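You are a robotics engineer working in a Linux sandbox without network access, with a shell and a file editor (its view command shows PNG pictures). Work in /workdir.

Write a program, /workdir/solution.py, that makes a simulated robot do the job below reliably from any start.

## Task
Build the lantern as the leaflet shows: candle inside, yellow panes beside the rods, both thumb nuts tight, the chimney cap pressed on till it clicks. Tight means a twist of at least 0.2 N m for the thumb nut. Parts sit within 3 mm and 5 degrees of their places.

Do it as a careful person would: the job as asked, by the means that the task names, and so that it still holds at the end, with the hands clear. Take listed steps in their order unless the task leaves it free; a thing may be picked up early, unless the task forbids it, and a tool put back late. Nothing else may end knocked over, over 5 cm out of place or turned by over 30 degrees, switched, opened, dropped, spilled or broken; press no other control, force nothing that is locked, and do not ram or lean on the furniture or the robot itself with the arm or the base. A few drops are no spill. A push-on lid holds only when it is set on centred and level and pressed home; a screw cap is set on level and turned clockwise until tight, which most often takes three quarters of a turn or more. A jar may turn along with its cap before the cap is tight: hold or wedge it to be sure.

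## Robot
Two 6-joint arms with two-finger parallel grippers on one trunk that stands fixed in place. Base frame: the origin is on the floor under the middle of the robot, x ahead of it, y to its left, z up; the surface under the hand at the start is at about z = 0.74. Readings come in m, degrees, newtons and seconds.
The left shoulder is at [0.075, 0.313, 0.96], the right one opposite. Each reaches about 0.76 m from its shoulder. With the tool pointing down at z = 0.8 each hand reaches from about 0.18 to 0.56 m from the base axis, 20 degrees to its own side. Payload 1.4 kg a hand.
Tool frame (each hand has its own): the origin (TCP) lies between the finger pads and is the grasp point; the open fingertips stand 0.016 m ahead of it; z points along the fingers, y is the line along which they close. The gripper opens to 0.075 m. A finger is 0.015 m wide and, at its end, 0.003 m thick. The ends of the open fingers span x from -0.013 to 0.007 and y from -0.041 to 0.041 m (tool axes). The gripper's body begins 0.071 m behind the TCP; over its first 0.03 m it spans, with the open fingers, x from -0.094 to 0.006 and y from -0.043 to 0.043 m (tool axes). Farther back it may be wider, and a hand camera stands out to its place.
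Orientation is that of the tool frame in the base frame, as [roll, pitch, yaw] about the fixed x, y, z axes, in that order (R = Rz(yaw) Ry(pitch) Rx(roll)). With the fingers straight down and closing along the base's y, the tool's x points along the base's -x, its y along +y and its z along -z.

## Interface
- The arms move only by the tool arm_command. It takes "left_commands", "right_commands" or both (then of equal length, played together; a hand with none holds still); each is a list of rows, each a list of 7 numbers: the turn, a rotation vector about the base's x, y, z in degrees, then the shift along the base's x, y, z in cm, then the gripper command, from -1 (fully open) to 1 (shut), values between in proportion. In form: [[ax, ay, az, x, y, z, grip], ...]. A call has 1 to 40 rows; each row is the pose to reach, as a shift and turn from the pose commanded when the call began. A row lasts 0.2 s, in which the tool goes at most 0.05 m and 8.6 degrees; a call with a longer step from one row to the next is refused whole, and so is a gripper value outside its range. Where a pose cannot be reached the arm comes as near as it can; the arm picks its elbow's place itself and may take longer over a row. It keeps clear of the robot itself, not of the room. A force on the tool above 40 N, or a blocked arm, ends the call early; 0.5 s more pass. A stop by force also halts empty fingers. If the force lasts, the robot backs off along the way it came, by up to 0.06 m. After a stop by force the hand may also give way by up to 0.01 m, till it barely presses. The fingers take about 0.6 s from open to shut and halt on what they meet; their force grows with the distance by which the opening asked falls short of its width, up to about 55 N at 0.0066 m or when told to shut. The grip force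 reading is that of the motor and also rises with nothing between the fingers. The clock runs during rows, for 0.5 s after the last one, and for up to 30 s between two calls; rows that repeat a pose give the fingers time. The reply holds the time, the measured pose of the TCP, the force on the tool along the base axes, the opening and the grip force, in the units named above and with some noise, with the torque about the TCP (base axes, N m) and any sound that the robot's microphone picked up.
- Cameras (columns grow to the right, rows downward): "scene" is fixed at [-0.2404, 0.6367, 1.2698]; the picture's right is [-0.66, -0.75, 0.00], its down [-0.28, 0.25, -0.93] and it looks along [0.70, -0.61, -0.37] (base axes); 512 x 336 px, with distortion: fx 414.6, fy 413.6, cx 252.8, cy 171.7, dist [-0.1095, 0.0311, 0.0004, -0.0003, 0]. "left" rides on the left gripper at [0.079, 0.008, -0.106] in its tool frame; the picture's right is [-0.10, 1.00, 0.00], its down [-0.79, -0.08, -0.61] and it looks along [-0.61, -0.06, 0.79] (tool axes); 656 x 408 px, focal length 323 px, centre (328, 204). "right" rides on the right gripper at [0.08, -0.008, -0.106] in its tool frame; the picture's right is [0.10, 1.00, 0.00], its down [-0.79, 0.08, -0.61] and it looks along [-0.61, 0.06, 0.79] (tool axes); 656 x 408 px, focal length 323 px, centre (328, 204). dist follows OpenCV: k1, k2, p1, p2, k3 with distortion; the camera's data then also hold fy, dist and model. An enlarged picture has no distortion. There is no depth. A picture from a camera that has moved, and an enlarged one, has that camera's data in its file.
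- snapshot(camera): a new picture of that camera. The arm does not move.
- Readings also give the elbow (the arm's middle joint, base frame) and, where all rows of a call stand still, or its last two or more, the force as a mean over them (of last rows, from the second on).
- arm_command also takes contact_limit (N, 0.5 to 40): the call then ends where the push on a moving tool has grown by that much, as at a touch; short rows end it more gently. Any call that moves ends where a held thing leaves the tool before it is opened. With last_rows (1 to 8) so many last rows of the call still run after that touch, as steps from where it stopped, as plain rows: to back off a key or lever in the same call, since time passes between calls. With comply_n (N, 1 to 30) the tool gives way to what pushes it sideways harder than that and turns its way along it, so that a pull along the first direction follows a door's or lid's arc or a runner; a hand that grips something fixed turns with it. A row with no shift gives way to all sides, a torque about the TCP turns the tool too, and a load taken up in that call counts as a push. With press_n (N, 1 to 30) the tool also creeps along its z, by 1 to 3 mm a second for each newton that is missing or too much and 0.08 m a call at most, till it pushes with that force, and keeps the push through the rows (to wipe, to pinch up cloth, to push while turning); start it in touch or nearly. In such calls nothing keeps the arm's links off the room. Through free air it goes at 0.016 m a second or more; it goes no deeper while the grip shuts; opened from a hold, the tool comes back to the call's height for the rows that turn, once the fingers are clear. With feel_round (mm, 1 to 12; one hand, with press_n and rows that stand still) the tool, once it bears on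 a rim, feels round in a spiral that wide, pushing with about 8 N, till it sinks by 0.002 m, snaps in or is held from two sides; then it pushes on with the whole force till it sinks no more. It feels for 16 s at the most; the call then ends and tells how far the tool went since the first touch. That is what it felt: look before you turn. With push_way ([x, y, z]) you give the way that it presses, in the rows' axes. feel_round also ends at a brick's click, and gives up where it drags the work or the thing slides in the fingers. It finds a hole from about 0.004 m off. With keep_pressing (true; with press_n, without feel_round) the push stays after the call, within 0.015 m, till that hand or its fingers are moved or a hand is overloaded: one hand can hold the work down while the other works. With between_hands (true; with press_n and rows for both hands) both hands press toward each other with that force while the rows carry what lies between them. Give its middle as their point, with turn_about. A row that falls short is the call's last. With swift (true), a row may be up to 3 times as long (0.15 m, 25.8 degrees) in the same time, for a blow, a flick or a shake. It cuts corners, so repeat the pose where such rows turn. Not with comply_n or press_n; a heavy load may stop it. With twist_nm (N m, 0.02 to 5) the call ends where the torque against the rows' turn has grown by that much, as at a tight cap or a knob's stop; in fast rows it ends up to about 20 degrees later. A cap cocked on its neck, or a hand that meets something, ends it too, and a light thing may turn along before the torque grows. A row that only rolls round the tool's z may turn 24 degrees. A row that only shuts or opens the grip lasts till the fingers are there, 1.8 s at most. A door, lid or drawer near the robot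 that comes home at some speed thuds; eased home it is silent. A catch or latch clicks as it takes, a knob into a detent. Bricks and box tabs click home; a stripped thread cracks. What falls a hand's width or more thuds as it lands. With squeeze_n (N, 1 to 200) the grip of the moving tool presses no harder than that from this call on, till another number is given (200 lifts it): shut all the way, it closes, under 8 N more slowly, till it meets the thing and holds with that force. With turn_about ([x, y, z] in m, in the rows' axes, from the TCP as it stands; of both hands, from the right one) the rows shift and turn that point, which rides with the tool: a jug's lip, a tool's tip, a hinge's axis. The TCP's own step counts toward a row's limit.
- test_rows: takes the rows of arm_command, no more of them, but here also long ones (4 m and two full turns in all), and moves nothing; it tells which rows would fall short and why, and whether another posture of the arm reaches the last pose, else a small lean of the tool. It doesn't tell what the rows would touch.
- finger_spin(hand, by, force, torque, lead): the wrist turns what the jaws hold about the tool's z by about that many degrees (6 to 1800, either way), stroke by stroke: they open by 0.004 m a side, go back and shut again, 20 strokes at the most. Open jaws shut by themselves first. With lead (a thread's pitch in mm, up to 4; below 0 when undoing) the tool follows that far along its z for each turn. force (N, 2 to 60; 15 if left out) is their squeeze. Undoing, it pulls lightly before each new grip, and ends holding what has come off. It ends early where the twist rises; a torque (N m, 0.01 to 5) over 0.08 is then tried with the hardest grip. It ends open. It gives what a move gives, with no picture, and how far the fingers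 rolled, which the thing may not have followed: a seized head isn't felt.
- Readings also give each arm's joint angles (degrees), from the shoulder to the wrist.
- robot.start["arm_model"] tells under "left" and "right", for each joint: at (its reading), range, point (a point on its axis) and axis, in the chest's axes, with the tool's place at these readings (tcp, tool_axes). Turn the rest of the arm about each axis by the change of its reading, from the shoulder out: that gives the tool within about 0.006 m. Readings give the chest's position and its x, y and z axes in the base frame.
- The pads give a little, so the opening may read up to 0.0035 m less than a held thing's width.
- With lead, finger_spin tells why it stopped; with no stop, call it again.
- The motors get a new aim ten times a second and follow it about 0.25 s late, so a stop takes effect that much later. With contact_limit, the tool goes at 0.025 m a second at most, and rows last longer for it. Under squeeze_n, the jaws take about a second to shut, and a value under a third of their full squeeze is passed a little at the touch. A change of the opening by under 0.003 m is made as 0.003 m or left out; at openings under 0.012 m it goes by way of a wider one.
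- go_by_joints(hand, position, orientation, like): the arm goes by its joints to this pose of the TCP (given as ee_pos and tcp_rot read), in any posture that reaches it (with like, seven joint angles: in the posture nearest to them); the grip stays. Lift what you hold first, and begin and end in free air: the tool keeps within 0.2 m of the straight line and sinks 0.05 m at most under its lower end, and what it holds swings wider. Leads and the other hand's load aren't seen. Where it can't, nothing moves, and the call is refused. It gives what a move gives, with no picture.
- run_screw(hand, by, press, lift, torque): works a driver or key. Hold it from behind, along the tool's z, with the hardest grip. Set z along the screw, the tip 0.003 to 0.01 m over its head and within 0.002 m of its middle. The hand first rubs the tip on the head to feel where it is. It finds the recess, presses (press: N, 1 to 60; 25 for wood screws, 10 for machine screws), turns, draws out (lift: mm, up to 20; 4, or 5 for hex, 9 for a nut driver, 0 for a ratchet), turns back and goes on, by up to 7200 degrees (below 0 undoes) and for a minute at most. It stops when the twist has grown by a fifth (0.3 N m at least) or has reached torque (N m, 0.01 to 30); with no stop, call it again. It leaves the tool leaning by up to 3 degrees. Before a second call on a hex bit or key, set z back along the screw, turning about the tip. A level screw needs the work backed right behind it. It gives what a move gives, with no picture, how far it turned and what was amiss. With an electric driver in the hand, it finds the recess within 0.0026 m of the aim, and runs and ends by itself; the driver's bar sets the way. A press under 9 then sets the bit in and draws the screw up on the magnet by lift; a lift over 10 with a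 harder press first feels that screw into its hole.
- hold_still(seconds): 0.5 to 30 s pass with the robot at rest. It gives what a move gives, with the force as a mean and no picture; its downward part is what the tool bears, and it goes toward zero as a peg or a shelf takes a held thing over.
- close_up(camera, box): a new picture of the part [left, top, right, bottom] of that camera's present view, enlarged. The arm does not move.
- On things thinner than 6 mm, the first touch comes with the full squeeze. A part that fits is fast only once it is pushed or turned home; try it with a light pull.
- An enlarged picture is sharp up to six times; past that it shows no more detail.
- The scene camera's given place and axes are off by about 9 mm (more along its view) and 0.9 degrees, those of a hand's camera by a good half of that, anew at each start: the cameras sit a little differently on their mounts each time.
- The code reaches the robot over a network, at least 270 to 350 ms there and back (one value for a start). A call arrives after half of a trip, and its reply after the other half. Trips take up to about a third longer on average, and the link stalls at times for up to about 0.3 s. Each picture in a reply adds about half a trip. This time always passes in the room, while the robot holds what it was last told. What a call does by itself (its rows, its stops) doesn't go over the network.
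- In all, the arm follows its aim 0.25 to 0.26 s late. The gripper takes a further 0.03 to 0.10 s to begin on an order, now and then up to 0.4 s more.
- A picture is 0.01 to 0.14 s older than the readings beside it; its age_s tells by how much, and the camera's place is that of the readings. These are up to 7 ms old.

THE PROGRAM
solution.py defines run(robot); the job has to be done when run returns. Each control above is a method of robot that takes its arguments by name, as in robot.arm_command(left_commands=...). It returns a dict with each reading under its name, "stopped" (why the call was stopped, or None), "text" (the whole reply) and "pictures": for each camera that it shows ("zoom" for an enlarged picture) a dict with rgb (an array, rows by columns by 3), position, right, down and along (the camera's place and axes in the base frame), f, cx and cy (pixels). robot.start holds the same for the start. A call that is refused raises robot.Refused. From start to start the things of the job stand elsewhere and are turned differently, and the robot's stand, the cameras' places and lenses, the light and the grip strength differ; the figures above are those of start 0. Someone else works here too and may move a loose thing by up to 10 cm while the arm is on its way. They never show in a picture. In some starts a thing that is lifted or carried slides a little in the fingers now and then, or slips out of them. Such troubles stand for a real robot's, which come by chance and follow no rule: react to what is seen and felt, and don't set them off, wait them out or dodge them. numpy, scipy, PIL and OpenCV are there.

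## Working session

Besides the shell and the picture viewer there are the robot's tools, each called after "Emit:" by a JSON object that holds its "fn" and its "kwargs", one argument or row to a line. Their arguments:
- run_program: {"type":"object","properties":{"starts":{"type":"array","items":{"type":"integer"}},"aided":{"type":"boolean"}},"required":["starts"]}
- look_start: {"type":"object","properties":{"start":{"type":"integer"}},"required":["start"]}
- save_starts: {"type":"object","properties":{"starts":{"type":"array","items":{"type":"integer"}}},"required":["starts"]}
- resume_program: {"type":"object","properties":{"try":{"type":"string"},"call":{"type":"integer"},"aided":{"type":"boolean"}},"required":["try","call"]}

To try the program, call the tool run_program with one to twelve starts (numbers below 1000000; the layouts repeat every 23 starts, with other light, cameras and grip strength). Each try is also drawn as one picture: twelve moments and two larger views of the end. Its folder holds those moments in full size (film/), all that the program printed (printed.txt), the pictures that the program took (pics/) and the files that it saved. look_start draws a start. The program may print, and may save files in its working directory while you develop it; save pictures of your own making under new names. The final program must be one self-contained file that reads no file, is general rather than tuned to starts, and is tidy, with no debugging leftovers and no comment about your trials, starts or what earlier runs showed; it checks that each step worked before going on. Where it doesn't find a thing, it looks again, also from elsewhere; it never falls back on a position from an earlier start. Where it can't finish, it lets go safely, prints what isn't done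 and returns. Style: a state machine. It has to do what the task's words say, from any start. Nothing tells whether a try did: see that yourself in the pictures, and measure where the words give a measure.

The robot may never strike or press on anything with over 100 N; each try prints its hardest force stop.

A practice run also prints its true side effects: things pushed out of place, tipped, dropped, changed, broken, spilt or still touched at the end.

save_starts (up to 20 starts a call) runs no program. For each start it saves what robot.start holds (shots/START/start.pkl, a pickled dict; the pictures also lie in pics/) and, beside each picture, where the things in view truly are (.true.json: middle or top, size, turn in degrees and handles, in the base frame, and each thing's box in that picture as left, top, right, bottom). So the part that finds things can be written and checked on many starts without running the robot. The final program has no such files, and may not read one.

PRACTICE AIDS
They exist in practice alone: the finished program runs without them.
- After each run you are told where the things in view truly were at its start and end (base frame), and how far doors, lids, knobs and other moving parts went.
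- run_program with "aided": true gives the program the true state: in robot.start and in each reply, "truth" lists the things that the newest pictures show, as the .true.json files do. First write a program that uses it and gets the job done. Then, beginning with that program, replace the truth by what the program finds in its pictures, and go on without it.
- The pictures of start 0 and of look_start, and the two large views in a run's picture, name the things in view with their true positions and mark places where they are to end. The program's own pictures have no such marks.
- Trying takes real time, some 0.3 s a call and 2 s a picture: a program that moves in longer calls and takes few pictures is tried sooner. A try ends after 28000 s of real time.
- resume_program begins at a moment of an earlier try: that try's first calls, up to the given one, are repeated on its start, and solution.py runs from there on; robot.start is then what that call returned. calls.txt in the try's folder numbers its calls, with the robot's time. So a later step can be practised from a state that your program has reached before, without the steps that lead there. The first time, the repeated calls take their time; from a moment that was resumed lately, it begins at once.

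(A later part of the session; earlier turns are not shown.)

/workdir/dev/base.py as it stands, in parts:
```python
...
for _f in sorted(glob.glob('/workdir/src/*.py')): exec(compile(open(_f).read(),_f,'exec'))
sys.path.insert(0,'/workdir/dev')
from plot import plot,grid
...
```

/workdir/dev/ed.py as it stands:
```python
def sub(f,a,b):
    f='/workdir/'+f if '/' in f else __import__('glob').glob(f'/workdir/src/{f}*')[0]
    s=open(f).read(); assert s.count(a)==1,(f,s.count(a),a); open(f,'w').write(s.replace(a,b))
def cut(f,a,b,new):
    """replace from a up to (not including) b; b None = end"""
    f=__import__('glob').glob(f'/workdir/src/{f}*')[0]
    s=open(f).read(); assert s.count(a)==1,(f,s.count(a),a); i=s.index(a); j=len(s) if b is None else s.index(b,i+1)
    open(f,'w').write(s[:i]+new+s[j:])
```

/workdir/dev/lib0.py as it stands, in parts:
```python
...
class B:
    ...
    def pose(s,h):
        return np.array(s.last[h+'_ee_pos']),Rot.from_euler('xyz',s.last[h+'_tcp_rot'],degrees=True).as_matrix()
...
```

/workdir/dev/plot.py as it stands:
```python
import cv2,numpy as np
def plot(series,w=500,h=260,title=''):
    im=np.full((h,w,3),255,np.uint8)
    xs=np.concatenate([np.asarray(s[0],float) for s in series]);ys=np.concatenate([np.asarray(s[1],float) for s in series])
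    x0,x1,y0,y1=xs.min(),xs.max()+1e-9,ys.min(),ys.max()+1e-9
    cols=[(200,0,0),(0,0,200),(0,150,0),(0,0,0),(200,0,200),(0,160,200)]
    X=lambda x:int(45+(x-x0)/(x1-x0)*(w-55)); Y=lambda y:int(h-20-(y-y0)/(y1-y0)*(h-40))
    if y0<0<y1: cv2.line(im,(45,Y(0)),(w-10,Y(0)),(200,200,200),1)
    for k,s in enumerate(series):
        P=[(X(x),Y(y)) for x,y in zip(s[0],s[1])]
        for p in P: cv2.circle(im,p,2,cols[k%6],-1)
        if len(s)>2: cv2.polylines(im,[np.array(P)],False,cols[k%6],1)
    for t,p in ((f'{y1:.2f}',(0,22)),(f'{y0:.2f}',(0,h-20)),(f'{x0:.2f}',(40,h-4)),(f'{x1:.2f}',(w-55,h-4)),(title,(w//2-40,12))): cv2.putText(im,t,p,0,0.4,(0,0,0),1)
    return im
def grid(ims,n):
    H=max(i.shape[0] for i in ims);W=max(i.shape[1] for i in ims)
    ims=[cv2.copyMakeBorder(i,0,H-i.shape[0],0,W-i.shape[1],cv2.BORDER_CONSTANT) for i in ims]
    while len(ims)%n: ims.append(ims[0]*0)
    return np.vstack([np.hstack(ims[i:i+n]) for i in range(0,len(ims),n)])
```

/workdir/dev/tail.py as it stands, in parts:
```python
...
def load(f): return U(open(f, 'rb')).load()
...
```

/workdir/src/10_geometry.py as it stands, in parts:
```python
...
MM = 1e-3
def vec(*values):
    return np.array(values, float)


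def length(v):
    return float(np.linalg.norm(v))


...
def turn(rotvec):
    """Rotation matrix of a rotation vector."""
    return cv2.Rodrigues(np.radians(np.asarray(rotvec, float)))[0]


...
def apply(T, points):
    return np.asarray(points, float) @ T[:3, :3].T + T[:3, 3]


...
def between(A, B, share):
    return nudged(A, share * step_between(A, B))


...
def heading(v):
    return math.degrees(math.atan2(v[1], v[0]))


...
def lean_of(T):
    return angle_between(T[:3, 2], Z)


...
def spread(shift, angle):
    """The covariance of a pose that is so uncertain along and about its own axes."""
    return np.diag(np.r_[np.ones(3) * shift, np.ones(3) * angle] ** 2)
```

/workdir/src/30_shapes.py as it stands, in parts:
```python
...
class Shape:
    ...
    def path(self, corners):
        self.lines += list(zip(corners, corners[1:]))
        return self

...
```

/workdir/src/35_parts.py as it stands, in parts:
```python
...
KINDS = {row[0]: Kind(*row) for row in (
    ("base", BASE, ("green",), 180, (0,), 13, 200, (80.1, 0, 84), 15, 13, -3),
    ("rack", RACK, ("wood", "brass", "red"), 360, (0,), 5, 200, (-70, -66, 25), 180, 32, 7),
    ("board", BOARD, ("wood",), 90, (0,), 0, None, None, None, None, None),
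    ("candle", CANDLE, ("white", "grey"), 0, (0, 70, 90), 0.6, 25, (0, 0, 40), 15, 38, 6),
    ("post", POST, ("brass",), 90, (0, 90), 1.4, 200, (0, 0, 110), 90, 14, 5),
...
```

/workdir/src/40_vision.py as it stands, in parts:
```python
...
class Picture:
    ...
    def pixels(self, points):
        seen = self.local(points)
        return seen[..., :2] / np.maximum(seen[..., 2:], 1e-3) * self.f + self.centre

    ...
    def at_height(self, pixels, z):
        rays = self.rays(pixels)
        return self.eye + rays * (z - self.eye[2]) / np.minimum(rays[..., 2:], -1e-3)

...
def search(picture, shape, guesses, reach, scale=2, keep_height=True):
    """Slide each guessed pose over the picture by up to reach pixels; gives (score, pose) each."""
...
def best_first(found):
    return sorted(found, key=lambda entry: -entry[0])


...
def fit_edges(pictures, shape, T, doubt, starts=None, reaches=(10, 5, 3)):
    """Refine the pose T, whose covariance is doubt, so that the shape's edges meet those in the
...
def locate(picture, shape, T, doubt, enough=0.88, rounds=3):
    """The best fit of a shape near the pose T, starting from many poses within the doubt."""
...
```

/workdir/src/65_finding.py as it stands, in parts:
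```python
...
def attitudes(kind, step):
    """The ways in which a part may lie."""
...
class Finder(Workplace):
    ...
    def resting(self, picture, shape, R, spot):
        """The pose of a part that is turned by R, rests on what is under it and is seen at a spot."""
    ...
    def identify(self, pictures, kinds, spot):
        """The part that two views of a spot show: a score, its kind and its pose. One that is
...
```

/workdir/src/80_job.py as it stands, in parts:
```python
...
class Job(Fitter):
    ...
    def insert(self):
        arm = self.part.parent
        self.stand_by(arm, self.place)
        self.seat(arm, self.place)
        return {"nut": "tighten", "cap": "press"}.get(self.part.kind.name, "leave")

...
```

View /workdir/tmp/a.png

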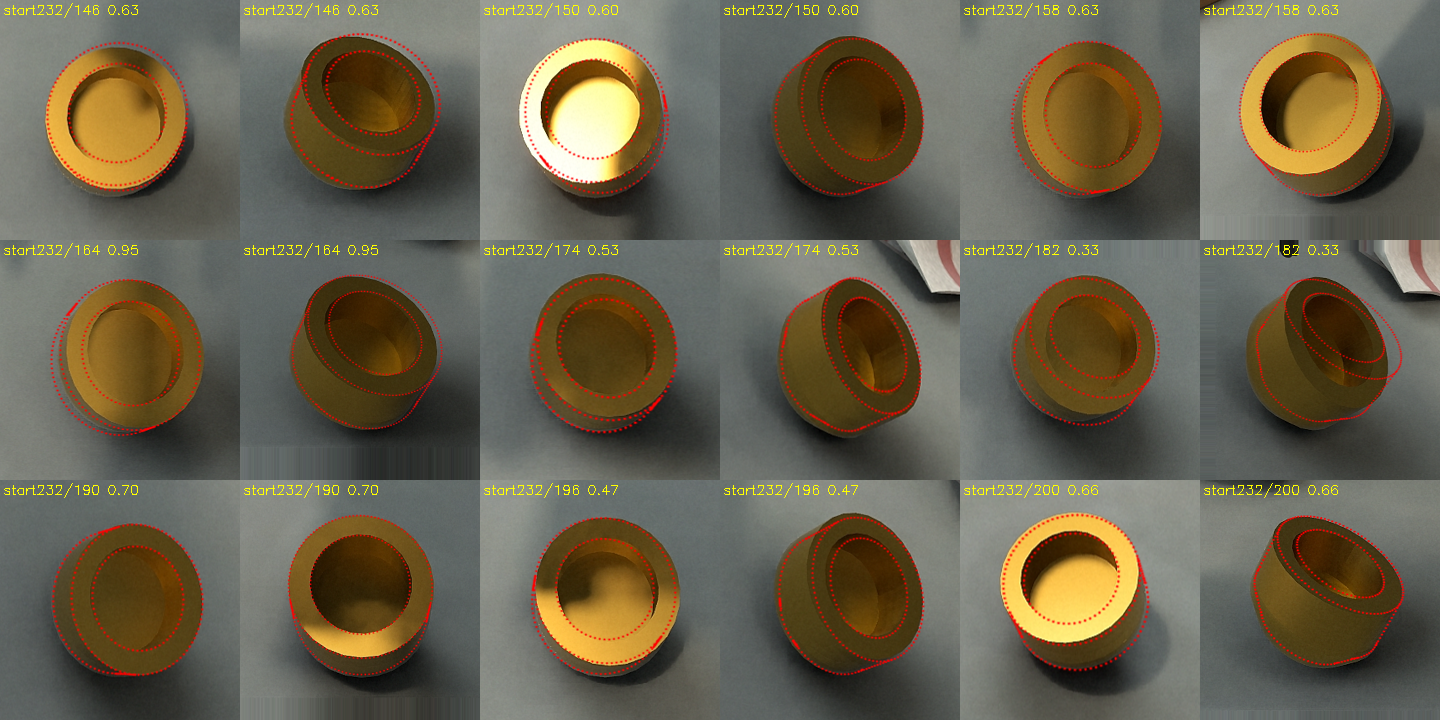

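```bash
cd /workdir; cat > dev/idz5.py <<'EOF'
from base import *
def variants(self,pictures,kind,spot,leans):
    out={}
    for V in ('base','again','locate','scale2','top4'):
        t0=time.time()
        shape, turns, found = kind.shape, [R for R in attitudes(kind, 15) if round(lean_of(pose(R=R))) in leans], []
        for picture in pictures:
            guesses = [self.resting(picture, shape, R, spot) for R in turns]
            ppm = picture.f / length(spot - picture.eye)
            scale = int(np.clip(shape.radius * ppm / 20, 2, 2 if V=='scale2' else 4))
            found.append(search(picture, shape, guesses, 0.025 * ppm, scale))
        ranked = best_first([(sum(score for score, _ in views), [T for _, T in views]) for views in zip(*found)])
        best=0
        for lean in leans:
            for _, starts in [entry for entry in ranked if abs(lean_of(entry[1][0]) - lean) < 1][:4 if V=='top4' else 2]:
                doubt = spread(6 * MM, vec(1, 1, 8) * (10 if lean % 180 else 1))
                fit=fit_edges(pictures, shape, between(*starts, 0.5), doubt, starts, (12, 8, 5, 3))
                if V=='again' and fit.share<0.85: fit=max(fit,fit_edges(pictures, shape, fit.pose, doubt, None, (16,12, 8, 5, 3)),key=lambda f:f.share)
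                if V=='locate' and 0.45<fit.share<0.85:
                    d=spread(3*MM,vec(4,4,1))
                    st=[locate(p,shape,fit.pose,d,0.85).pose for p in pictures]
                    fit=max(fit,fit_edges(pictures, shape, fit.pose, doubt, st, (6,4,3)),key=lambda f:f.share)
                best=max(best,fit.share)
        out[V]=(round(best,2),round(time.time()-t0,1))
    return out
for a in sys.argv[1:]:
    r,n=a.split('/')
    f=glob.glob(f'/workdir/runs/{r}/dbg/{int(n):03d}_*.pkl')[0]
    ck=max((g for g in glob.glob(f'/workdir/runs/{r}/ck/*.pkl') if int(os.path.basename(g)[:-4])<=max(int(n),50)),key=lambda g:int(os.path.basename(g)[:-4]))
    job=load(ck)
    label,pics,shape,fit,more,tr=load(f); spot=more[0][0]; kind=KINDS[label.split()[1]]
    print(a,variants(job,pics,kind,spot,(160,)),flush=True)
EOF
cd dev; python3 idz5.py 048_start232/{146,150,158,164,174,182,190,196,200,214,218,226,232,236,250,254,262}
```

```text
048_start232/146 {'base': (0.63, 0.1), 'again': (0.95, 0.2), 'locate': (0.96, 0.3), 'scale2': (0.51, 0.2), 'top4': (0.63, 0.2)}
048_start232/150 {'base': (0.6, 0.1), 'again': (0.6, 0.2), 'locate': (0.6, 0.2), 'scale2': (0.57, 0.2), 'top4': (0.62, 0.2)}
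048_start232/158 {'base': (0.63, 0.1), 'again': (0.63, 0.2), 'locate': (0.63, 0.2), 'scale2': (0.67, 0.2), 'top4': (0.63, 0.2)}
048_start232/164 {'base': (0.95, 0.1), 'again': (0.95, 0.1), 'locate': (0.95, 0.1), 'scale2': (0.95, 0.2), 'top4': (0.95, 0.2)}
048_start232/174 {'base': (0.53, 0.1), 'again': (0.67, 0.2), 'locate': (0.53, 0.2), 'scale2': (0.47, 0.2), 'top4': (0.55, 0.2)}
048_start232/182 {'base': (0.31, 0.2), 'again': (0.97, 0.2), 'locate': (0.31, 0.1), 'scale2': (0.3, 0.2), 'top4': (0.53, 0.2)}
048_start232/190 {'base': (0.7, 0.1), 'again': (0.71, 0.2), 'locate': (0.7, 0.2), 'scale2': (0.69, 0.2), 'top4': (0.7, 0.2)}
048_start232/196 {'base': (0.47, 0.1), 'again': (0.53, 0.2), 'locate': (0.47, 0.2), 'scale2': (0.58, 0.2), 'top4': (0.66, 0.2)}
048_start232/200 {'base': (0.66, 0.2), 'again': (0.75, 0.2), 'locate': (0.66, 0.2), 'scale2': (0.76, 0.2), 'top4': (0.71, 0.2)}
048_start232/214 {'base': (0.58, 0.1), 'again': (0.58, 0.2), 'locate': (0.83, 0.4), 'scale2': (0.51, 0.2), 'top4': (0.58, 0.2)}
048_start232/218 {'base': (0.57, 0.1), 'again': (0.57, 0.2), 'locate': (0.57, 0.2), 'scale2': (0.6, 0.2), 'top4': (0.57, 0.2)}
048_start232/226 {'base': (0.73, 0.1), 'again': (0.73, 0.2), 'locate': (0.73, 0.2), 'scale2': (0.63, 0.2), 'top4': (0.73, 0.2)}
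048_start232/232 {'base': (0.5, 0.1), 'again': (0.5, 0.2), 'locate': (0.5, 0.2), 'scale2': (0.56, 0.2), 'top4': (0.5, 0.2)}
048_start232/236 {'base': (0.94, 0.1), 'again': (0.94, 0.2), 'locate': (0.94, 0.2), 'scale2': (0.94, 0.2), 'top4': (0.94, 0.2)}
048_start232/250 {'base': (0.42, 0.2), 'again': (0.57, 0.2), 'locate': (0.42, 0.1), 'scale2': (0.59, 0.2), 'top4': (0.43, 0.2)}
048_start232/254 {'base': (0.56, 0.2), 'again': (0.56, 0.2), 'locate': (0.92, 0.4), 'scale2': (0.49, 0.2), 'top4': (0.92, 0.2)}
048_start232/262 {'base': (0.95, 0.2), 'again': (0.95, 0.1), 'locate': (0.95, 0.1), 'scale2': (0.57, 0.3), 'top4': (0.95, 0.2)}
```

```bash
cd /workdir; cat > dev/idz6.py <<'EOF'
from base import *
rng=np.random.default_rng(0)
for a in sys.argv[1:]:
    r,n=a.split('/')
    f=glob.glob(f'/workdir/runs/{r}/dbg/{int(n):03d}_*.pkl')[0]
    label,pics,shape,fit,more,tr=load(f); c=apply(fit.pose,shape.middle); s=''
    for p in pics:
        best=None
        gs=[]
        for k in range(150):
            R=turn(Z*rng.uniform(0,360))@turn(Y*rng.uniform(140,180)); cc=p.at_height(p.pixels(c),0.7555); gs.append(pose(cc-R@shape.middle,R))
        for sc,T in best_first(search(p,shape,gs,40,2))[:12]:
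            ft=fit_edges([p],shape,T,spread(4*MM,10),None,(8,5,3,3))
            best=max(best or ft,ft,key=lambda f:f.share)
        s+=f' | {best.share:.2f} lean {lean_of(best.pose):.0f} head {heading(best.pose[:3,2]):.0f} {(apply(best.pose,shape.middle)*1e3).round()}'
    print(a,s,flush=True)
EOF
cd dev; python3 idz6.py 048_start232/{146,150,158,164,174,182,190,196,200,214,218,226,232,236,250,254,262,266} 048_start235/{183,189,215}
```

```text
048_start232/146  | 0.93 lean 160 head 0 [ 373. -405.  755.] | 0.99 lean 160 head 4 [ 373. -402.  757.]
048_start232/150  | 0.94 lean 158 head 6 [ 374. -404.  755.] | 0.98 lean 160 head 4 [ 372. -401.  756.]
048_start232/158  | 0.97 lean 159 head -1 [ 373. -406.  754.] | 0.95 lean 160 head 3 [ 369. -408.  755.]
048_start232/164  | 0.96 lean 159 head -1 [ 373. -406.  754.] | 0.97 lean 160 head 4 [ 371. -402.  757.]
048_start232/174  | 0.97 lean 159 head -0 [ 374. -406.  756.] | 0.99 lean 160 head 4 [ 371. -398.  755.]
048_start232/182  | 0.97 lean 159 head 0 [ 374. -404.  755.] | 0.99 lean 160 head 4 [ 372. -399.  755.]
048_start232/190  | 0.98 lean 159 head 0 [ 374. -404.  754.] | 0.98 lean 159 head 3 [ 373. -405.  755.]
048_start232/196  | 0.94 lean 159 head -0 [ 373. -405.  755.] | 0.98 lean 160 head 4 [ 372. -399.  756.]
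048_start232/200  | 0.94 lean 160 head 3 [ 372. -407.  755.] | 0.97 lean 160 head 4 [ 373. -401.  756.]
048_start232/214  | 0.94 lean 151 head -9 [ 375. -407.  755.] | 0.98 lean 160 head 4 [ 374. -401.  757.]
048_start232/218  | 0.93 lean 158 head 6 [ 373. -404.  755.] | 1.00 lean 160 head 3 [ 367. -411.  754.]
048_start232/226  | 0.96 lean 160 head 3 [ 372. -405.  755.] | 0.92 lean 158 head 4 [ 373. -408.  754.]
048_start232/232  | 0.93 lean 159 head 0 [ 373. -406.  754.] | 0.99 lean 160 head 4 [ 371. -398.  755.]
048_start232/236  | 0.87 lean 160 head 4 [ 369. -406.  755.] | 0.58 lean 160 head -162 [ 390. -389.  756.]
048_start232/250  | 0.96 lean 159 head 1 [ 373. -406.  755.] | 0.98 lean 160 head 4 [ 372. -400.  757.]
048_start232/254  | 0.85 lean 160 head 4 [ 372. -405.  756.] | 0.99 lean 160 head 3 [ 368. -408.  755.]
048_start232/262  | 0.93 lean 160 head 3 [ 373. -405.  755.] | 0.97 lean 160 head 4 [ 372. -402.  757.]
048_start232/266  | 0.93 lean 160 head 3 [ 370. -405.  754.] | 0.99 lean 160 head 3 [ 368. -409.  755.]
048_start235/183  | 0.99 lean 160 head -136 [ 419. -246.  756.] | 0.94 lean 160 head -135 [ 420. -247.  756.]
048_start235/189  | 0.98 lean 160 head -136 [ 419. -246.  755.] | 0.95 lean 160 head -136 [ 420. -248.  756.]
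048_start235/215  | 0.99 lean 160 head -136 [ 419. -244.  755.] | 0.93 lean 160 head -135 [ 420. -247.  756.]
```

```bash
cd /workdir; cat > dev/idz7.py <<'EOF'
from base import *
self=load('/workdir/runs/048_start232/ck/73.pkl'); ims=[]
for n in (150,158,190):
    f=glob.glob(f'/workdir/runs/048_start232/dbg/{int(n):03d}_*.pkl')[0]
    label,pictures,shape,fit,more,tr=load(f); spot=more[0][0]; kind=KINDS['cap']
    shape, turns, found = kind.shape, [R for R in attitudes(kind, 15) if round(lean_of(pose(R=R))) ==160], []
    for picture in pictures:
        guesses = [self.resting(picture, shape, R, spot) for R in turns]
        ppm = picture.f / length(spot - picture.eye)
        scale = int(np.clip(shape.radius * ppm / 20, 2, 4))
        found.append(search(picture, shape, guesses, 0.025 * ppm, scale))
    ranked = best_first([(sum(score for score, _ in views), views) for views in zip(*found)])
    for s,views in ranked[:4]:
        starts=[T for _,T in views]
        ft=fit_edges(pictures, shape, between(*starts, 0.5), spread(6 * MM, vec(1, 1, 8) * 10), starts, (12, 8, 5, 3))
        print(n,round(ppm),scale,[(round(a,2),round(heading(T[:3,2])),(apply(T,shape.middle)*1e3).round(1).tolist()) for a,T in views],round(ft.share,2),
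          [round(fit_edges([p],shape,T,spread(6*MM,10),None,(12,8,5,3)).share,2) for p,T in zip(pictures,starts)],[round(fit_edges([p],shape,T,spread(6*MM,10),None,(6,4,3,3)).share,2) for p,T in zip(pictures,starts)])
EOF
cd dev; python3 idz7.py
```

```text
150 5168 4 [(0.5, 15, [374.2, -402.7, 752.1]), (0.33, 15, [374.1, -400.4, 752.1])] 0.44 [0.92, 0.98] [0.92, 0.35]
150 5168 4 [(0.47, 0, [374.7, -403.5, 752.1]), (0.31, 0, [374.7, -402.2, 752.1])] 0.6 [0.92, 0.98] [0.92, 0.97]
150 5168 4 [(0.48, 30, [374.6, -401.5, 752.1]), (0.28, 30, [373.8, -399.5, 752.1])] 0.45 [0.88, 0.48] [0.8, 0.43]
150 5168 4 [(0.4, -15, [374.7, -403.5, 752.1]), (0.32, -15, [376.3, -404.0, 752.1])] 0.62 [0.92, 0.98] [0.91, 0.97]
158 5726 4 [(0.51, 0, [373.0, -406.2, 752.1]), (0.26, 0, [370.6, -408.1, 752.1])] 0.63 [0.97, 0.95] [0.97, 0.29]
158 5726 4 [(0.5, -30, [373.0, -408.1, 752.1]), (0.25, -30, [362.2, -412.6, 752.1])] 0.21 [0.74, 0.26] [0.74, 0.18]
158 5726 4 [(0.49, -15, [372.6, -406.9, 752.1]), (0.23, -15, [363.6, -411.5, 752.1])] 0.41 [0.97, 0.28] [0.97, 0.22]
158 5726 4 [(0.48, -45, [371.9, -408.4, 752.1]), (0.23, -45, [361.6, -413.8, 752.1])] 0.38 [0.73, 0.28] [0.74, 0.22]
190 5625 4 [(0.48, 0, [375.1, -404.7, 752.1]), (0.32, 0, [373.9, -405.3, 752.1])] 0.57 [0.97, 0.97] [0.97, 0.96]
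190 5625 4 [(0.43, 15, [374.9, -403.7, 752.1]), (0.32, 15, [373.5, -404.1, 752.1])] 0.7 [0.96, 0.96] [0.96, 0.67]
190 5625 4 [(0.47, -15, [374.4, -405.6, 752.1]), (0.27, -15, [373.6, -406.8, 752.1])] 0.64 [0.95, 0.96] [0.95, 0.53]
190 5625 4 [(0.38, -30, [373.6, -406.6, 752.1]), (0.28, -30, [377.2, -404.5, 752.1])] 0.4 [0.95, 0.43] [0.94, 0.41]
```

```bash
cd /workdir; cat > dev/idz5.py <<'EOF'
from base import *
def variants(self,pictures,kind,spot,leans):
    out={}
    shape, turns, found = kind.shape, [R for R in attitudes(kind, 15) if round(lean_of(pose(R=R))) in leans], []
    for picture in pictures:
        guesses = [self.resting(picture, shape, R, spot) for R in turns]
        ppm = picture.f / length(spot - picture.eye)
        scale = int(np.clip(shape.radius * ppm / 20, 2, 4))
        found.append(search(picture, shape, guesses, 0.025 * ppm, scale))
    ranked = best_first([(sum(score for score, _ in views), [T for _, T in views]) for views in zip(*found)])
    for V in ('base','nospin','own'):
        best=0
        for lean in leans:
            for _, starts in [entry for entry in ranked if abs(lean_of(entry[1][0]) - lean) < 1][:2]:
                doubt = spread(6 * MM, vec(1, 1, 8 if V=='base' else 0.1) * (10 if lean % 180 else 1))
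                if V=='own': starts=[fit_edges([p], shape, T, doubt, None, (12, 8, 5)).pose for p,T in zip(pictures,starts)]
                fit=fit_edges(pictures, shape, between(*starts, 0.5), doubt, starts, (12, 8, 5, 3))
                best=max(best,fit.share)
        out[V]=round(best,2)
    return out
for a in sys.argv[1:]:
    r,n=a.split('/')
    f=glob.glob(f'/workdir/runs/{r}/dbg/{int(n):03d}_*.pkl')[0]
    ck=max((g for g in glob.glob(f'/workdir/runs/{r}/ck/*.pkl') if int(os.path.basename(g)[:-4])<=max(int(n),50)),key=lambda g:int(os.path.basename(g)[:-4]))
    job=load(ck)
    label,pics,shape,fit,more,tr=load(f); spot=more[0][0]; kind=KINDS[label.split()[1]]
    print(a,variants(job,pics,kind,spot,(160,)),flush=True)
EOF
cd dev; python3 idz5.py 048_start232/{146,150,158,164,174,182,190,196,200,214,218,226,232,236,250,254,262}
```

```text
048_start232/146 {'base': 0.63, 'nospin': 0.61, 'own': 0.66}
048_start232/150 {'base': 0.6, 'nospin': 0.95, 'own': 0.95}
048_start232/158 {'base': 0.63, 'nospin': 0.95, 'own': 0.94}
048_start232/164 {'base': 0.95, 'nospin': 0.95, 'own': 0.96}
048_start232/174 {'base': 0.53, 'nospin': 0.97, 'own': 0.97}
048_start232/182 {'base': 0.31, 'nospin': 0.47, 'own': 0.55}
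048_start232/190 {'base': 0.7, 'nospin': 0.96, 'own': 0.96}
048_start232/196 {'base': 0.47, 'nospin': 0.96, 'own': 0.96}
048_start232/200 {'base': 0.66, 'nospin': 0.96, 'own': 0.96}
048_start232/214 {'base': 0.58, 'nospin': 0.55, 'own': 0.54}
048_start232/218 {'base': 0.57, 'nospin': 0.96, 'own': 0.96}
048_start232/226 {'base': 0.73, 'nospin': 0.93, 'own': 0.93}
048_start232/232 {'base': 0.5, 'nospin': 0.94, 'own': 0.94}
048_start232/236 {'base': 0.94, 'nospin': 0.94, 'own': 0.94}
048_start232/250 {'base': 0.42, 'nospin': 0.96, 'own': 0.96}
048_start232/254 {'base': 0.56, 'nospin': 0.93, 'own': 0.93}
048_start232/262 {'base': 0.95, 'nospin': 0.95, 'own': 0.95}
```

```bash
cd /workdir; python3 - <<'EOF'
import sys; sys.path.insert(0,'/workdir/dev')
from ed import *
sub('65','''                doubt = spread(6 * MM, vec(1, 1, 8) * (10 if lean % 180 else 1))
''','''                doubt = spread(6 * MM, vec(1, 1, 8 if kind.spin else 0.1) * (10 if lean % 180 else 1))
''')
EOF
cat > dev/idall.py <<'EOF'
from base import *
k=int(sys.argv[1]); n=bad=0; ds=[]
for f in sorted(glob.glob('/workdir/runs/0[34]*/dbg/*_identify_[nc]*.pkl'))[k::2]:
    r=f.split('/')[3]; c=int(os.path.basename(f).split('_')[0])
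    if r<'033': continue
    try:
        cks=sorted(int(os.path.basename(g)[:-4]) for g in glob.glob(f'/workdir/runs/{r}/ck/*.pkl'))
        job=load(f'/workdir/runs/{r}/ck/{min([x for x in cks if x>=c] or [cks[-1]])}.pkl')
        label,pics,shape,fit,more,tr=load(f); spot=more[0][0]
    except Exception as e: continue
    old=more[1][0]; kinds=[KINDS['candle']] if 'candle' in label else [KINDS['nut'],KINDS['cap']]
    s,kind,T=job.identify(pics,kinds,spot); n+=1
    if old[0]>0.76: ds.append(s-old[0])
    if (s>0.76)!=(old[0]>0.76) or s>0.76 and (kind.name!=old[1] or abs(lean_of(T)-old[2])>4): print(r,c,'old',round(float(old[0]),2),old[1:],'new',round(float(s),2),kind.name,round(lean_of(T)),flush=True)
print(n,'cases; score change',np.percentile(ds,[0,5,50,95,100]))
EOF
cd dev; (python3 idall.py 0 > ../tmp/f1.txt 2>&1 &  python3 idall.py 1 > ../tmp/f2.txt 2>&1; wait); cat ../tmp/f1.txt ../tmp/f2.txt | sort
```

```text
033_start136 46 old 0.47 ('candle', 63) new 0.9 candle 63
034_start159 50 old 0.54 ('candle', 63) new 0.93 candle 63
034_start159 56 old 0.76 ('candle', 63) new 0.98 candle 63
036_start138 38 old 0.55 ('cap', 20) new 0.9 cap 21
046_start214 132 old 0.57 ('candle', 89) new 0.93 candle 90
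047_start242 508 old 0.85 ('nut', 0) new 0.94 nut 180
047_start251 50 old 0.67 ('candle', 63) new 0.97 candle 63
048_start232 150 old 0.72 ('cap', 25) new 1.03 cap 160
048_start232 158 old 0.51 ('cap', 91) new 1.03 cap 160
048_start232 164 old 0.58 ('cap', 33) new 1.03 cap 160
048_start232 174 old 0.57 ('cap', 35) new 1.05 cap 160
048_start232 182 old 0.52 ('cap', 77) new 0.82 cap 21
048_start232 190 old 0.52 ('cap', 18) new 1.04 cap 160
048_start232 196 old 0.6 ('cap', 34) new 1.04 cap 160
048_start232 200 old 0.68 ('cap', 20) new 1.04 cap 160
048_start232 218 old 0.61 ('cap', 82) new 1.04 cap 160
048_start232 226 old 0.59 ('cap', 19) new 1.01 cap 159
048_start232 232 old 0.64 ('cap', 31) new 1.02 cap 160
048_start232 236 old 0.58 ('cap', 25) new 1.02 cap 160
048_start232 250 old 0.65 ('cap', 36) new 1.04 cap 160
048_start232 254 old 0.54 ('cap', 85) new 1.01 cap 160
048_start232 262 old 0.62 ('cap', 33) new 1.03 cap 160
048_start232 266 old 0.79 ('cap', 20) new 1.04 cap 160
048_start232 322 old 0.7 ('cap', 1) new 0.93 cap 0
048_start232 353 old 0.87 ('nut', 0) new 0.97 nut 180
048_start235 161 old 0.6 ('cap', 179) new 1.05 cap 180
048_start235 183 old 0.44 ('cap', 180) new 1.04 cap 160
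048_start235 189 old 0.49 ('cap', 179) new 1.03 cap 160
048_start235 195 old 0.5 ('cap', 1) new 1.04 cap 160
048_start235 215 old 0.55 ('cap', 93) new 1.04 cap 160
048_start235 221 old 0.58 ('cap', 89) new 1.07 cap 160
048_start235 227 old 0.47 ('cap', 93) new 1.06 cap 160
048_start235 251 old 0.5 ('cap', 92) new 1.07 cap 160
048_start235 257 old 0.48 ('cap', 35) new 1.06 cap 160
048_start235 263 old 0.54 ('cap', 88) new 1.06 cap 160
048_start235 287 old 0.47 ('cap', 98) new 1.04 cap 160
048_start235 293 old 0.54 ('cap', 35) new 1.05 cap 160
048_start235 299 old 0.54 ('cap', 92) new 1.06 cap 160
048_start235 323 old 0.51 ('cap', 93) new 1.05 cap 160
048_start235 329 old 0.52 ('cap', 36) new 1.04 cap 160
048_start235 335 old 0.5 ('cap', 88) new 1.06 cap 160
048_start235 359 old 0.49 ('cap', 88) new 1.07 cap 160
048_start235 365 old 0.54 ('cap', 88) new 1.06 cap 160
048_start235 371 old 0.58 ('cap', 19) new 1.06 cap 160
048_start235 395 old 0.47 ('cap', 180) new 1.01 cap 160
048_start235 401 old 0.44 ('cap', 36) new 1.03 cap 160
048_start235 407 old 0.55 ('cap', 18) new 1.06 cap 160
048_start235 431 old 0.5 ('cap', 98) new 1.06 cap 160
048_start235 437 old 0.48 ('cap', 93) new 1.06 cap 160
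048_start235 443 old 0.56 ('cap', 91) new 1.07 cap 160
048_start235 467 old 0.45 ('cap', 91) new 1.07 cap 160
048_start235 473 old 0.58 ('cap', 180) new 1.05 cap 160
048_start235 479 old 0.54 ('cap', 0) new 1.06 cap 160
181 cases; score change [-0.0345 -0.01    0.0009  0.1015  0.1567]
181 cases; score change [-0.046  -0.007   0.0025  0.1003  0.2506]
```

```bash
cd /workdir; ls; wc -l src/*
```

```text
dev
old
pics
r
runs
s
shots
solution.py
src
start0
t
tmp
    17 src/00_head.py
   127 src/10_geometry.py
    75 src/20_kinematics.py
   150 src/30_shapes.py
   110 src/35_parts.py
   336 src/40_vision.py
   139 src/50_calibration.py
   153 src/55_arm.py
   229 src/60_workplace.py
   331 src/65_finding.py
   221 src/70_handling.py
   318 src/75_fitting.py
   241 src/80_job.py
  2447 total
```

```bash
cd /workdir; cat src/00_head* src/10_geometry* src/20_kinematics*
```

```text
"""Builds the glass lantern of the leaflet."""

import itertools
import math
from collections import namedtuple
from contextlib import suppress
from functools import cached_property, lru_cache

import cv2
import numpy as np
from numpy.lib.stride_tricks import sliding_window_view
from scipy.sparse.csgraph import dijkstra
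from scipy.spatial import ConvexHull
from scipy.spatial.distance import cdist
from scipy.spatial.transform import Rotation

cv2.setNumThreads(1)
# ---------------------------------------------------------------- geometry
# Lengths are in metres and angles in degrees; a pose is a 4 x 4 matrix.

X, Y, Z = np.eye(3)
MM = 1e-3


def vec(*values):
    return np.array(values, float)


def length(v):
    return float(np.linalg.norm(v))


def unit(v):
    return np.asarray(v, float) / np.linalg.norm(v, axis=-1, keepdims=True)


def level(v):
    """The horizontal part of a vector."""
    return vec(v[0], v[1], 0)


def turn(rotvec):
    """Rotation matrix of a rotation vector."""
    return cv2.Rodrigues(np.radians(np.asarray(rotvec, float)))[0]


def turn_of(R):
    """Rotation vector of a rotation matrix."""
    return Rotation.from_matrix(R[:3, :3]).as_rotvec(degrees=True)


def pose(p=(0, 0, 0), R=None):
    T = np.eye(4)
    T[:3, 3] = p
    if R is not None:
        T[:3, :3] = R
    return T


def flat_pose(x, y, z, yaw):
    return pose((x, y, z), turn(Z * yaw))


def origin(T):
    return T[:3, 3].copy()


def inverse(T):
    return pose(-T[:3, :3].T @ T[:3, 3], T[:3, :3].T)


def apply(T, points):
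    return np.asarray(points, float) @ T[:3, :3].T + T[:3, 3]


def shifted(T, shift):
    return pose(T[:3, 3] + shift, T[:3, :3])


def rise(T, height):
    return shifted(T, Z * height)


def turned(T, R, about):
    """T turned by the rotation R about a point."""
    return pose(about + R @ (T[:3, 3] - about), R @ T[:3, :3])


def nudged(T, step):
    """T moved by a step (shift, then turn) along and about its own axes."""
    return T @ pose(step[:3], turn(step[3:]))


def step_between(A, B):
    """The step that nudges A onto B."""
    D = inverse(A) @ B
    return np.r_[D[:3, 3], turn_of(D)]


def between(A, B, share):
    return nudged(A, share * step_between(A, B))


def near(A, B, shift, angle):
    step = step_between(A, B)
    return length(step[:3]) < shift and length(step[3:]) < angle


def wrap(angle, period=360.0):
    return (angle + period / 2) % period - period / 2


def heading(v):
    return math.degrees(math.atan2(v[1], v[0]))


def yaw_of(T):
    return heading(T[:3, 0])


def toward(azimuth, elevation=0.0):
    a, e = math.radians(azimuth), math.radians(elevation)
    return vec(math.cos(a) * math.cos(e), math.sin(a) * math.cos(e), math.sin(e))


def angle_between(a, b):
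    return math.degrees(math.acos(np.clip(unit(a) @ unit(b), -1, 1)))


def lean_of(T):
    return angle_between(T[:3, 2], Z)


def swing(a, b):
    """The shortest rotation that takes direction a to direction b."""
    axis = np.cross(unit(a), unit(b))
    if length(axis) < 1e-9:
        axis = np.cross(a, X if abs(unit(a)[0]) < 0.9 else Y)
    return turn(unit(axis) * angle_between(a, b))


def spread(shift, angle):
    """The covariance of a pose that is so uncertain along and about its own axes."""
    return np.diag(np.r_[np.ones(3) * shift, np.ones(3) * angle] ** 2)
# ---------------------------------------------------------------- arm kinematics

ROOTS = {"left": vec(0.06, 0.3, 0.96), "right": vec(0.06, -0.3, 0.96)}
SHOULDER_OUT, UPPER_ARM, FOREARM, WRIST_DROP = 0.02, 0.264, vec(0.245, 0, 0.06), 0.0739
WRIST_TO_TCP = vec(0.044, 0, 0.1663)
FINGERS_DOWN = np.diag([-1.0, 1.0, -1.0])
JOINT_LOW, JOINT_HIGH = vec(-84, -25, 30, -87, -87, -117), vec(84, 105, 150, 87, 87, 117)
JOINT_STRIDE = vec(3.5, 3.5, 4, 5, 6, 7)
JOINT_SPRING = np.radians(vec(80, 80, 80, 20, 10, 10))


def tool_axes(yaw, tilt=0.0):
    """Fingers down with the camera behind them, then tipped forward and turned to a heading."""
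    return turn(Z * yaw) @ turn(-Y * tilt) @ FINGERS_DOWN


def chain(hand, q):
    """The tool's pose, and a point on and the direction of each joint's axis."""
    plane = turn(Z * q[0])
    shoulder = ROOTS[hand] + plane[:, 0] * SHOULDER_OUT
    elbow = shoulder + toward(q[0], 90 - q[1]) * UPPER_ARM
    wrist = elbow + plane @ turn(Y * (q[1] + q[2] - 90)) @ FOREARM
    pitched = plane @ turn(Y * (q[1] + q[2] + q[3] - 180))
    centre = wrist - pitched[:, 2] * WRIST_DROP
    rolled = pitched @ turn(X * q[4])
    R = rolled @ turn(Z * q[5]) @ FINGERS_DOWN
    points = np.array([ROOTS[hand], shoulder, elbow, wrist, centre, centre])
    axes = np.array([Z, plane[:, 1], plane[:, 1], plane[:, 1], pitched[:, 0], rolled[:, 2]])
    return pose(centre + R @ WRIST_TO_TCP, R), points, axes


def forward(hand, q):
    return chain(hand, q)[0]


def backward(hand, T):
    """Joint angles for a pose of the tool; out of reach, the elbow comes out straight."""
    centre = T[:3, 3] - T[:3, :3] @ WRIST_TO_TCP - ROOTS[hand]
    bearing = heading(centre)
    M = turn(-Z * bearing) @ T[:3, :3] @ FINGERS_DOWN
    pitch = math.atan2(M[0, 2], M[2, 2])
    out = math.hypot(centre[0], centre[1]) - SHOULDER_OUT + WRIST_DROP * math.sin(pitch)
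    up = centre[2] + WRIST_DROP * math.cos(pitch)
    fore = math.hypot(FOREARM[0], FOREARM[2])
    cosine = (out ** 2 + up ** 2 - UPPER_ARM ** 2 - fore ** 2) / (2 * UPPER_ARM * fore)
    bend = math.acos(max(-1, min(1, cosine)))
    lift = math.atan2(out, up) - math.atan2(fore * math.sin(bend), UPPER_ARM + fore * math.cos(bend))
    elbow = bend + math.atan2(FOREARM[2], FOREARM[0])
    rest = (lift, elbow, pitch + math.pi - lift - elbow,
            math.asin(max(-1, min(1, -M[1, 2]))), math.atan2(M[1, 0], M[1, 1]))
    return np.r_[bearing, np.degrees(rest)]


def joint_room(q):
    """How far the joints are from their nearest limit."""
    return float(np.minimum(q - JOINT_LOW, JOINT_HIGH - q).min())


def limbs(hand, q):
    """Points along the forearm, the wrist and the gripper's body."""
    T, points, _ = chain(hand, q)
    knots = np.vstack([points[2:5], apply(T, (-0.044, 0, -0.08))])
    return np.linspace(knots[:-1], knots[1:], 7).reshape(-1, 3)


def fold_room(hand, q):
    """How far the hand's camera stays from its own upper arm."""
    T, points, _ = chain(hand, q)
    return cdist([apply(T, (0.08, 0, -0.115))], np.linspace(*points[1:3], 14)).min() - 0.07


def joint_torques(hand, q, force, at):
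    """What a force, acting at a point given in the tool's frame, puts on the joints."""
    T, points, axes = chain(hand, q)
    return (np.cross(apply(T, at) - points, force) * axes).sum(1)
```

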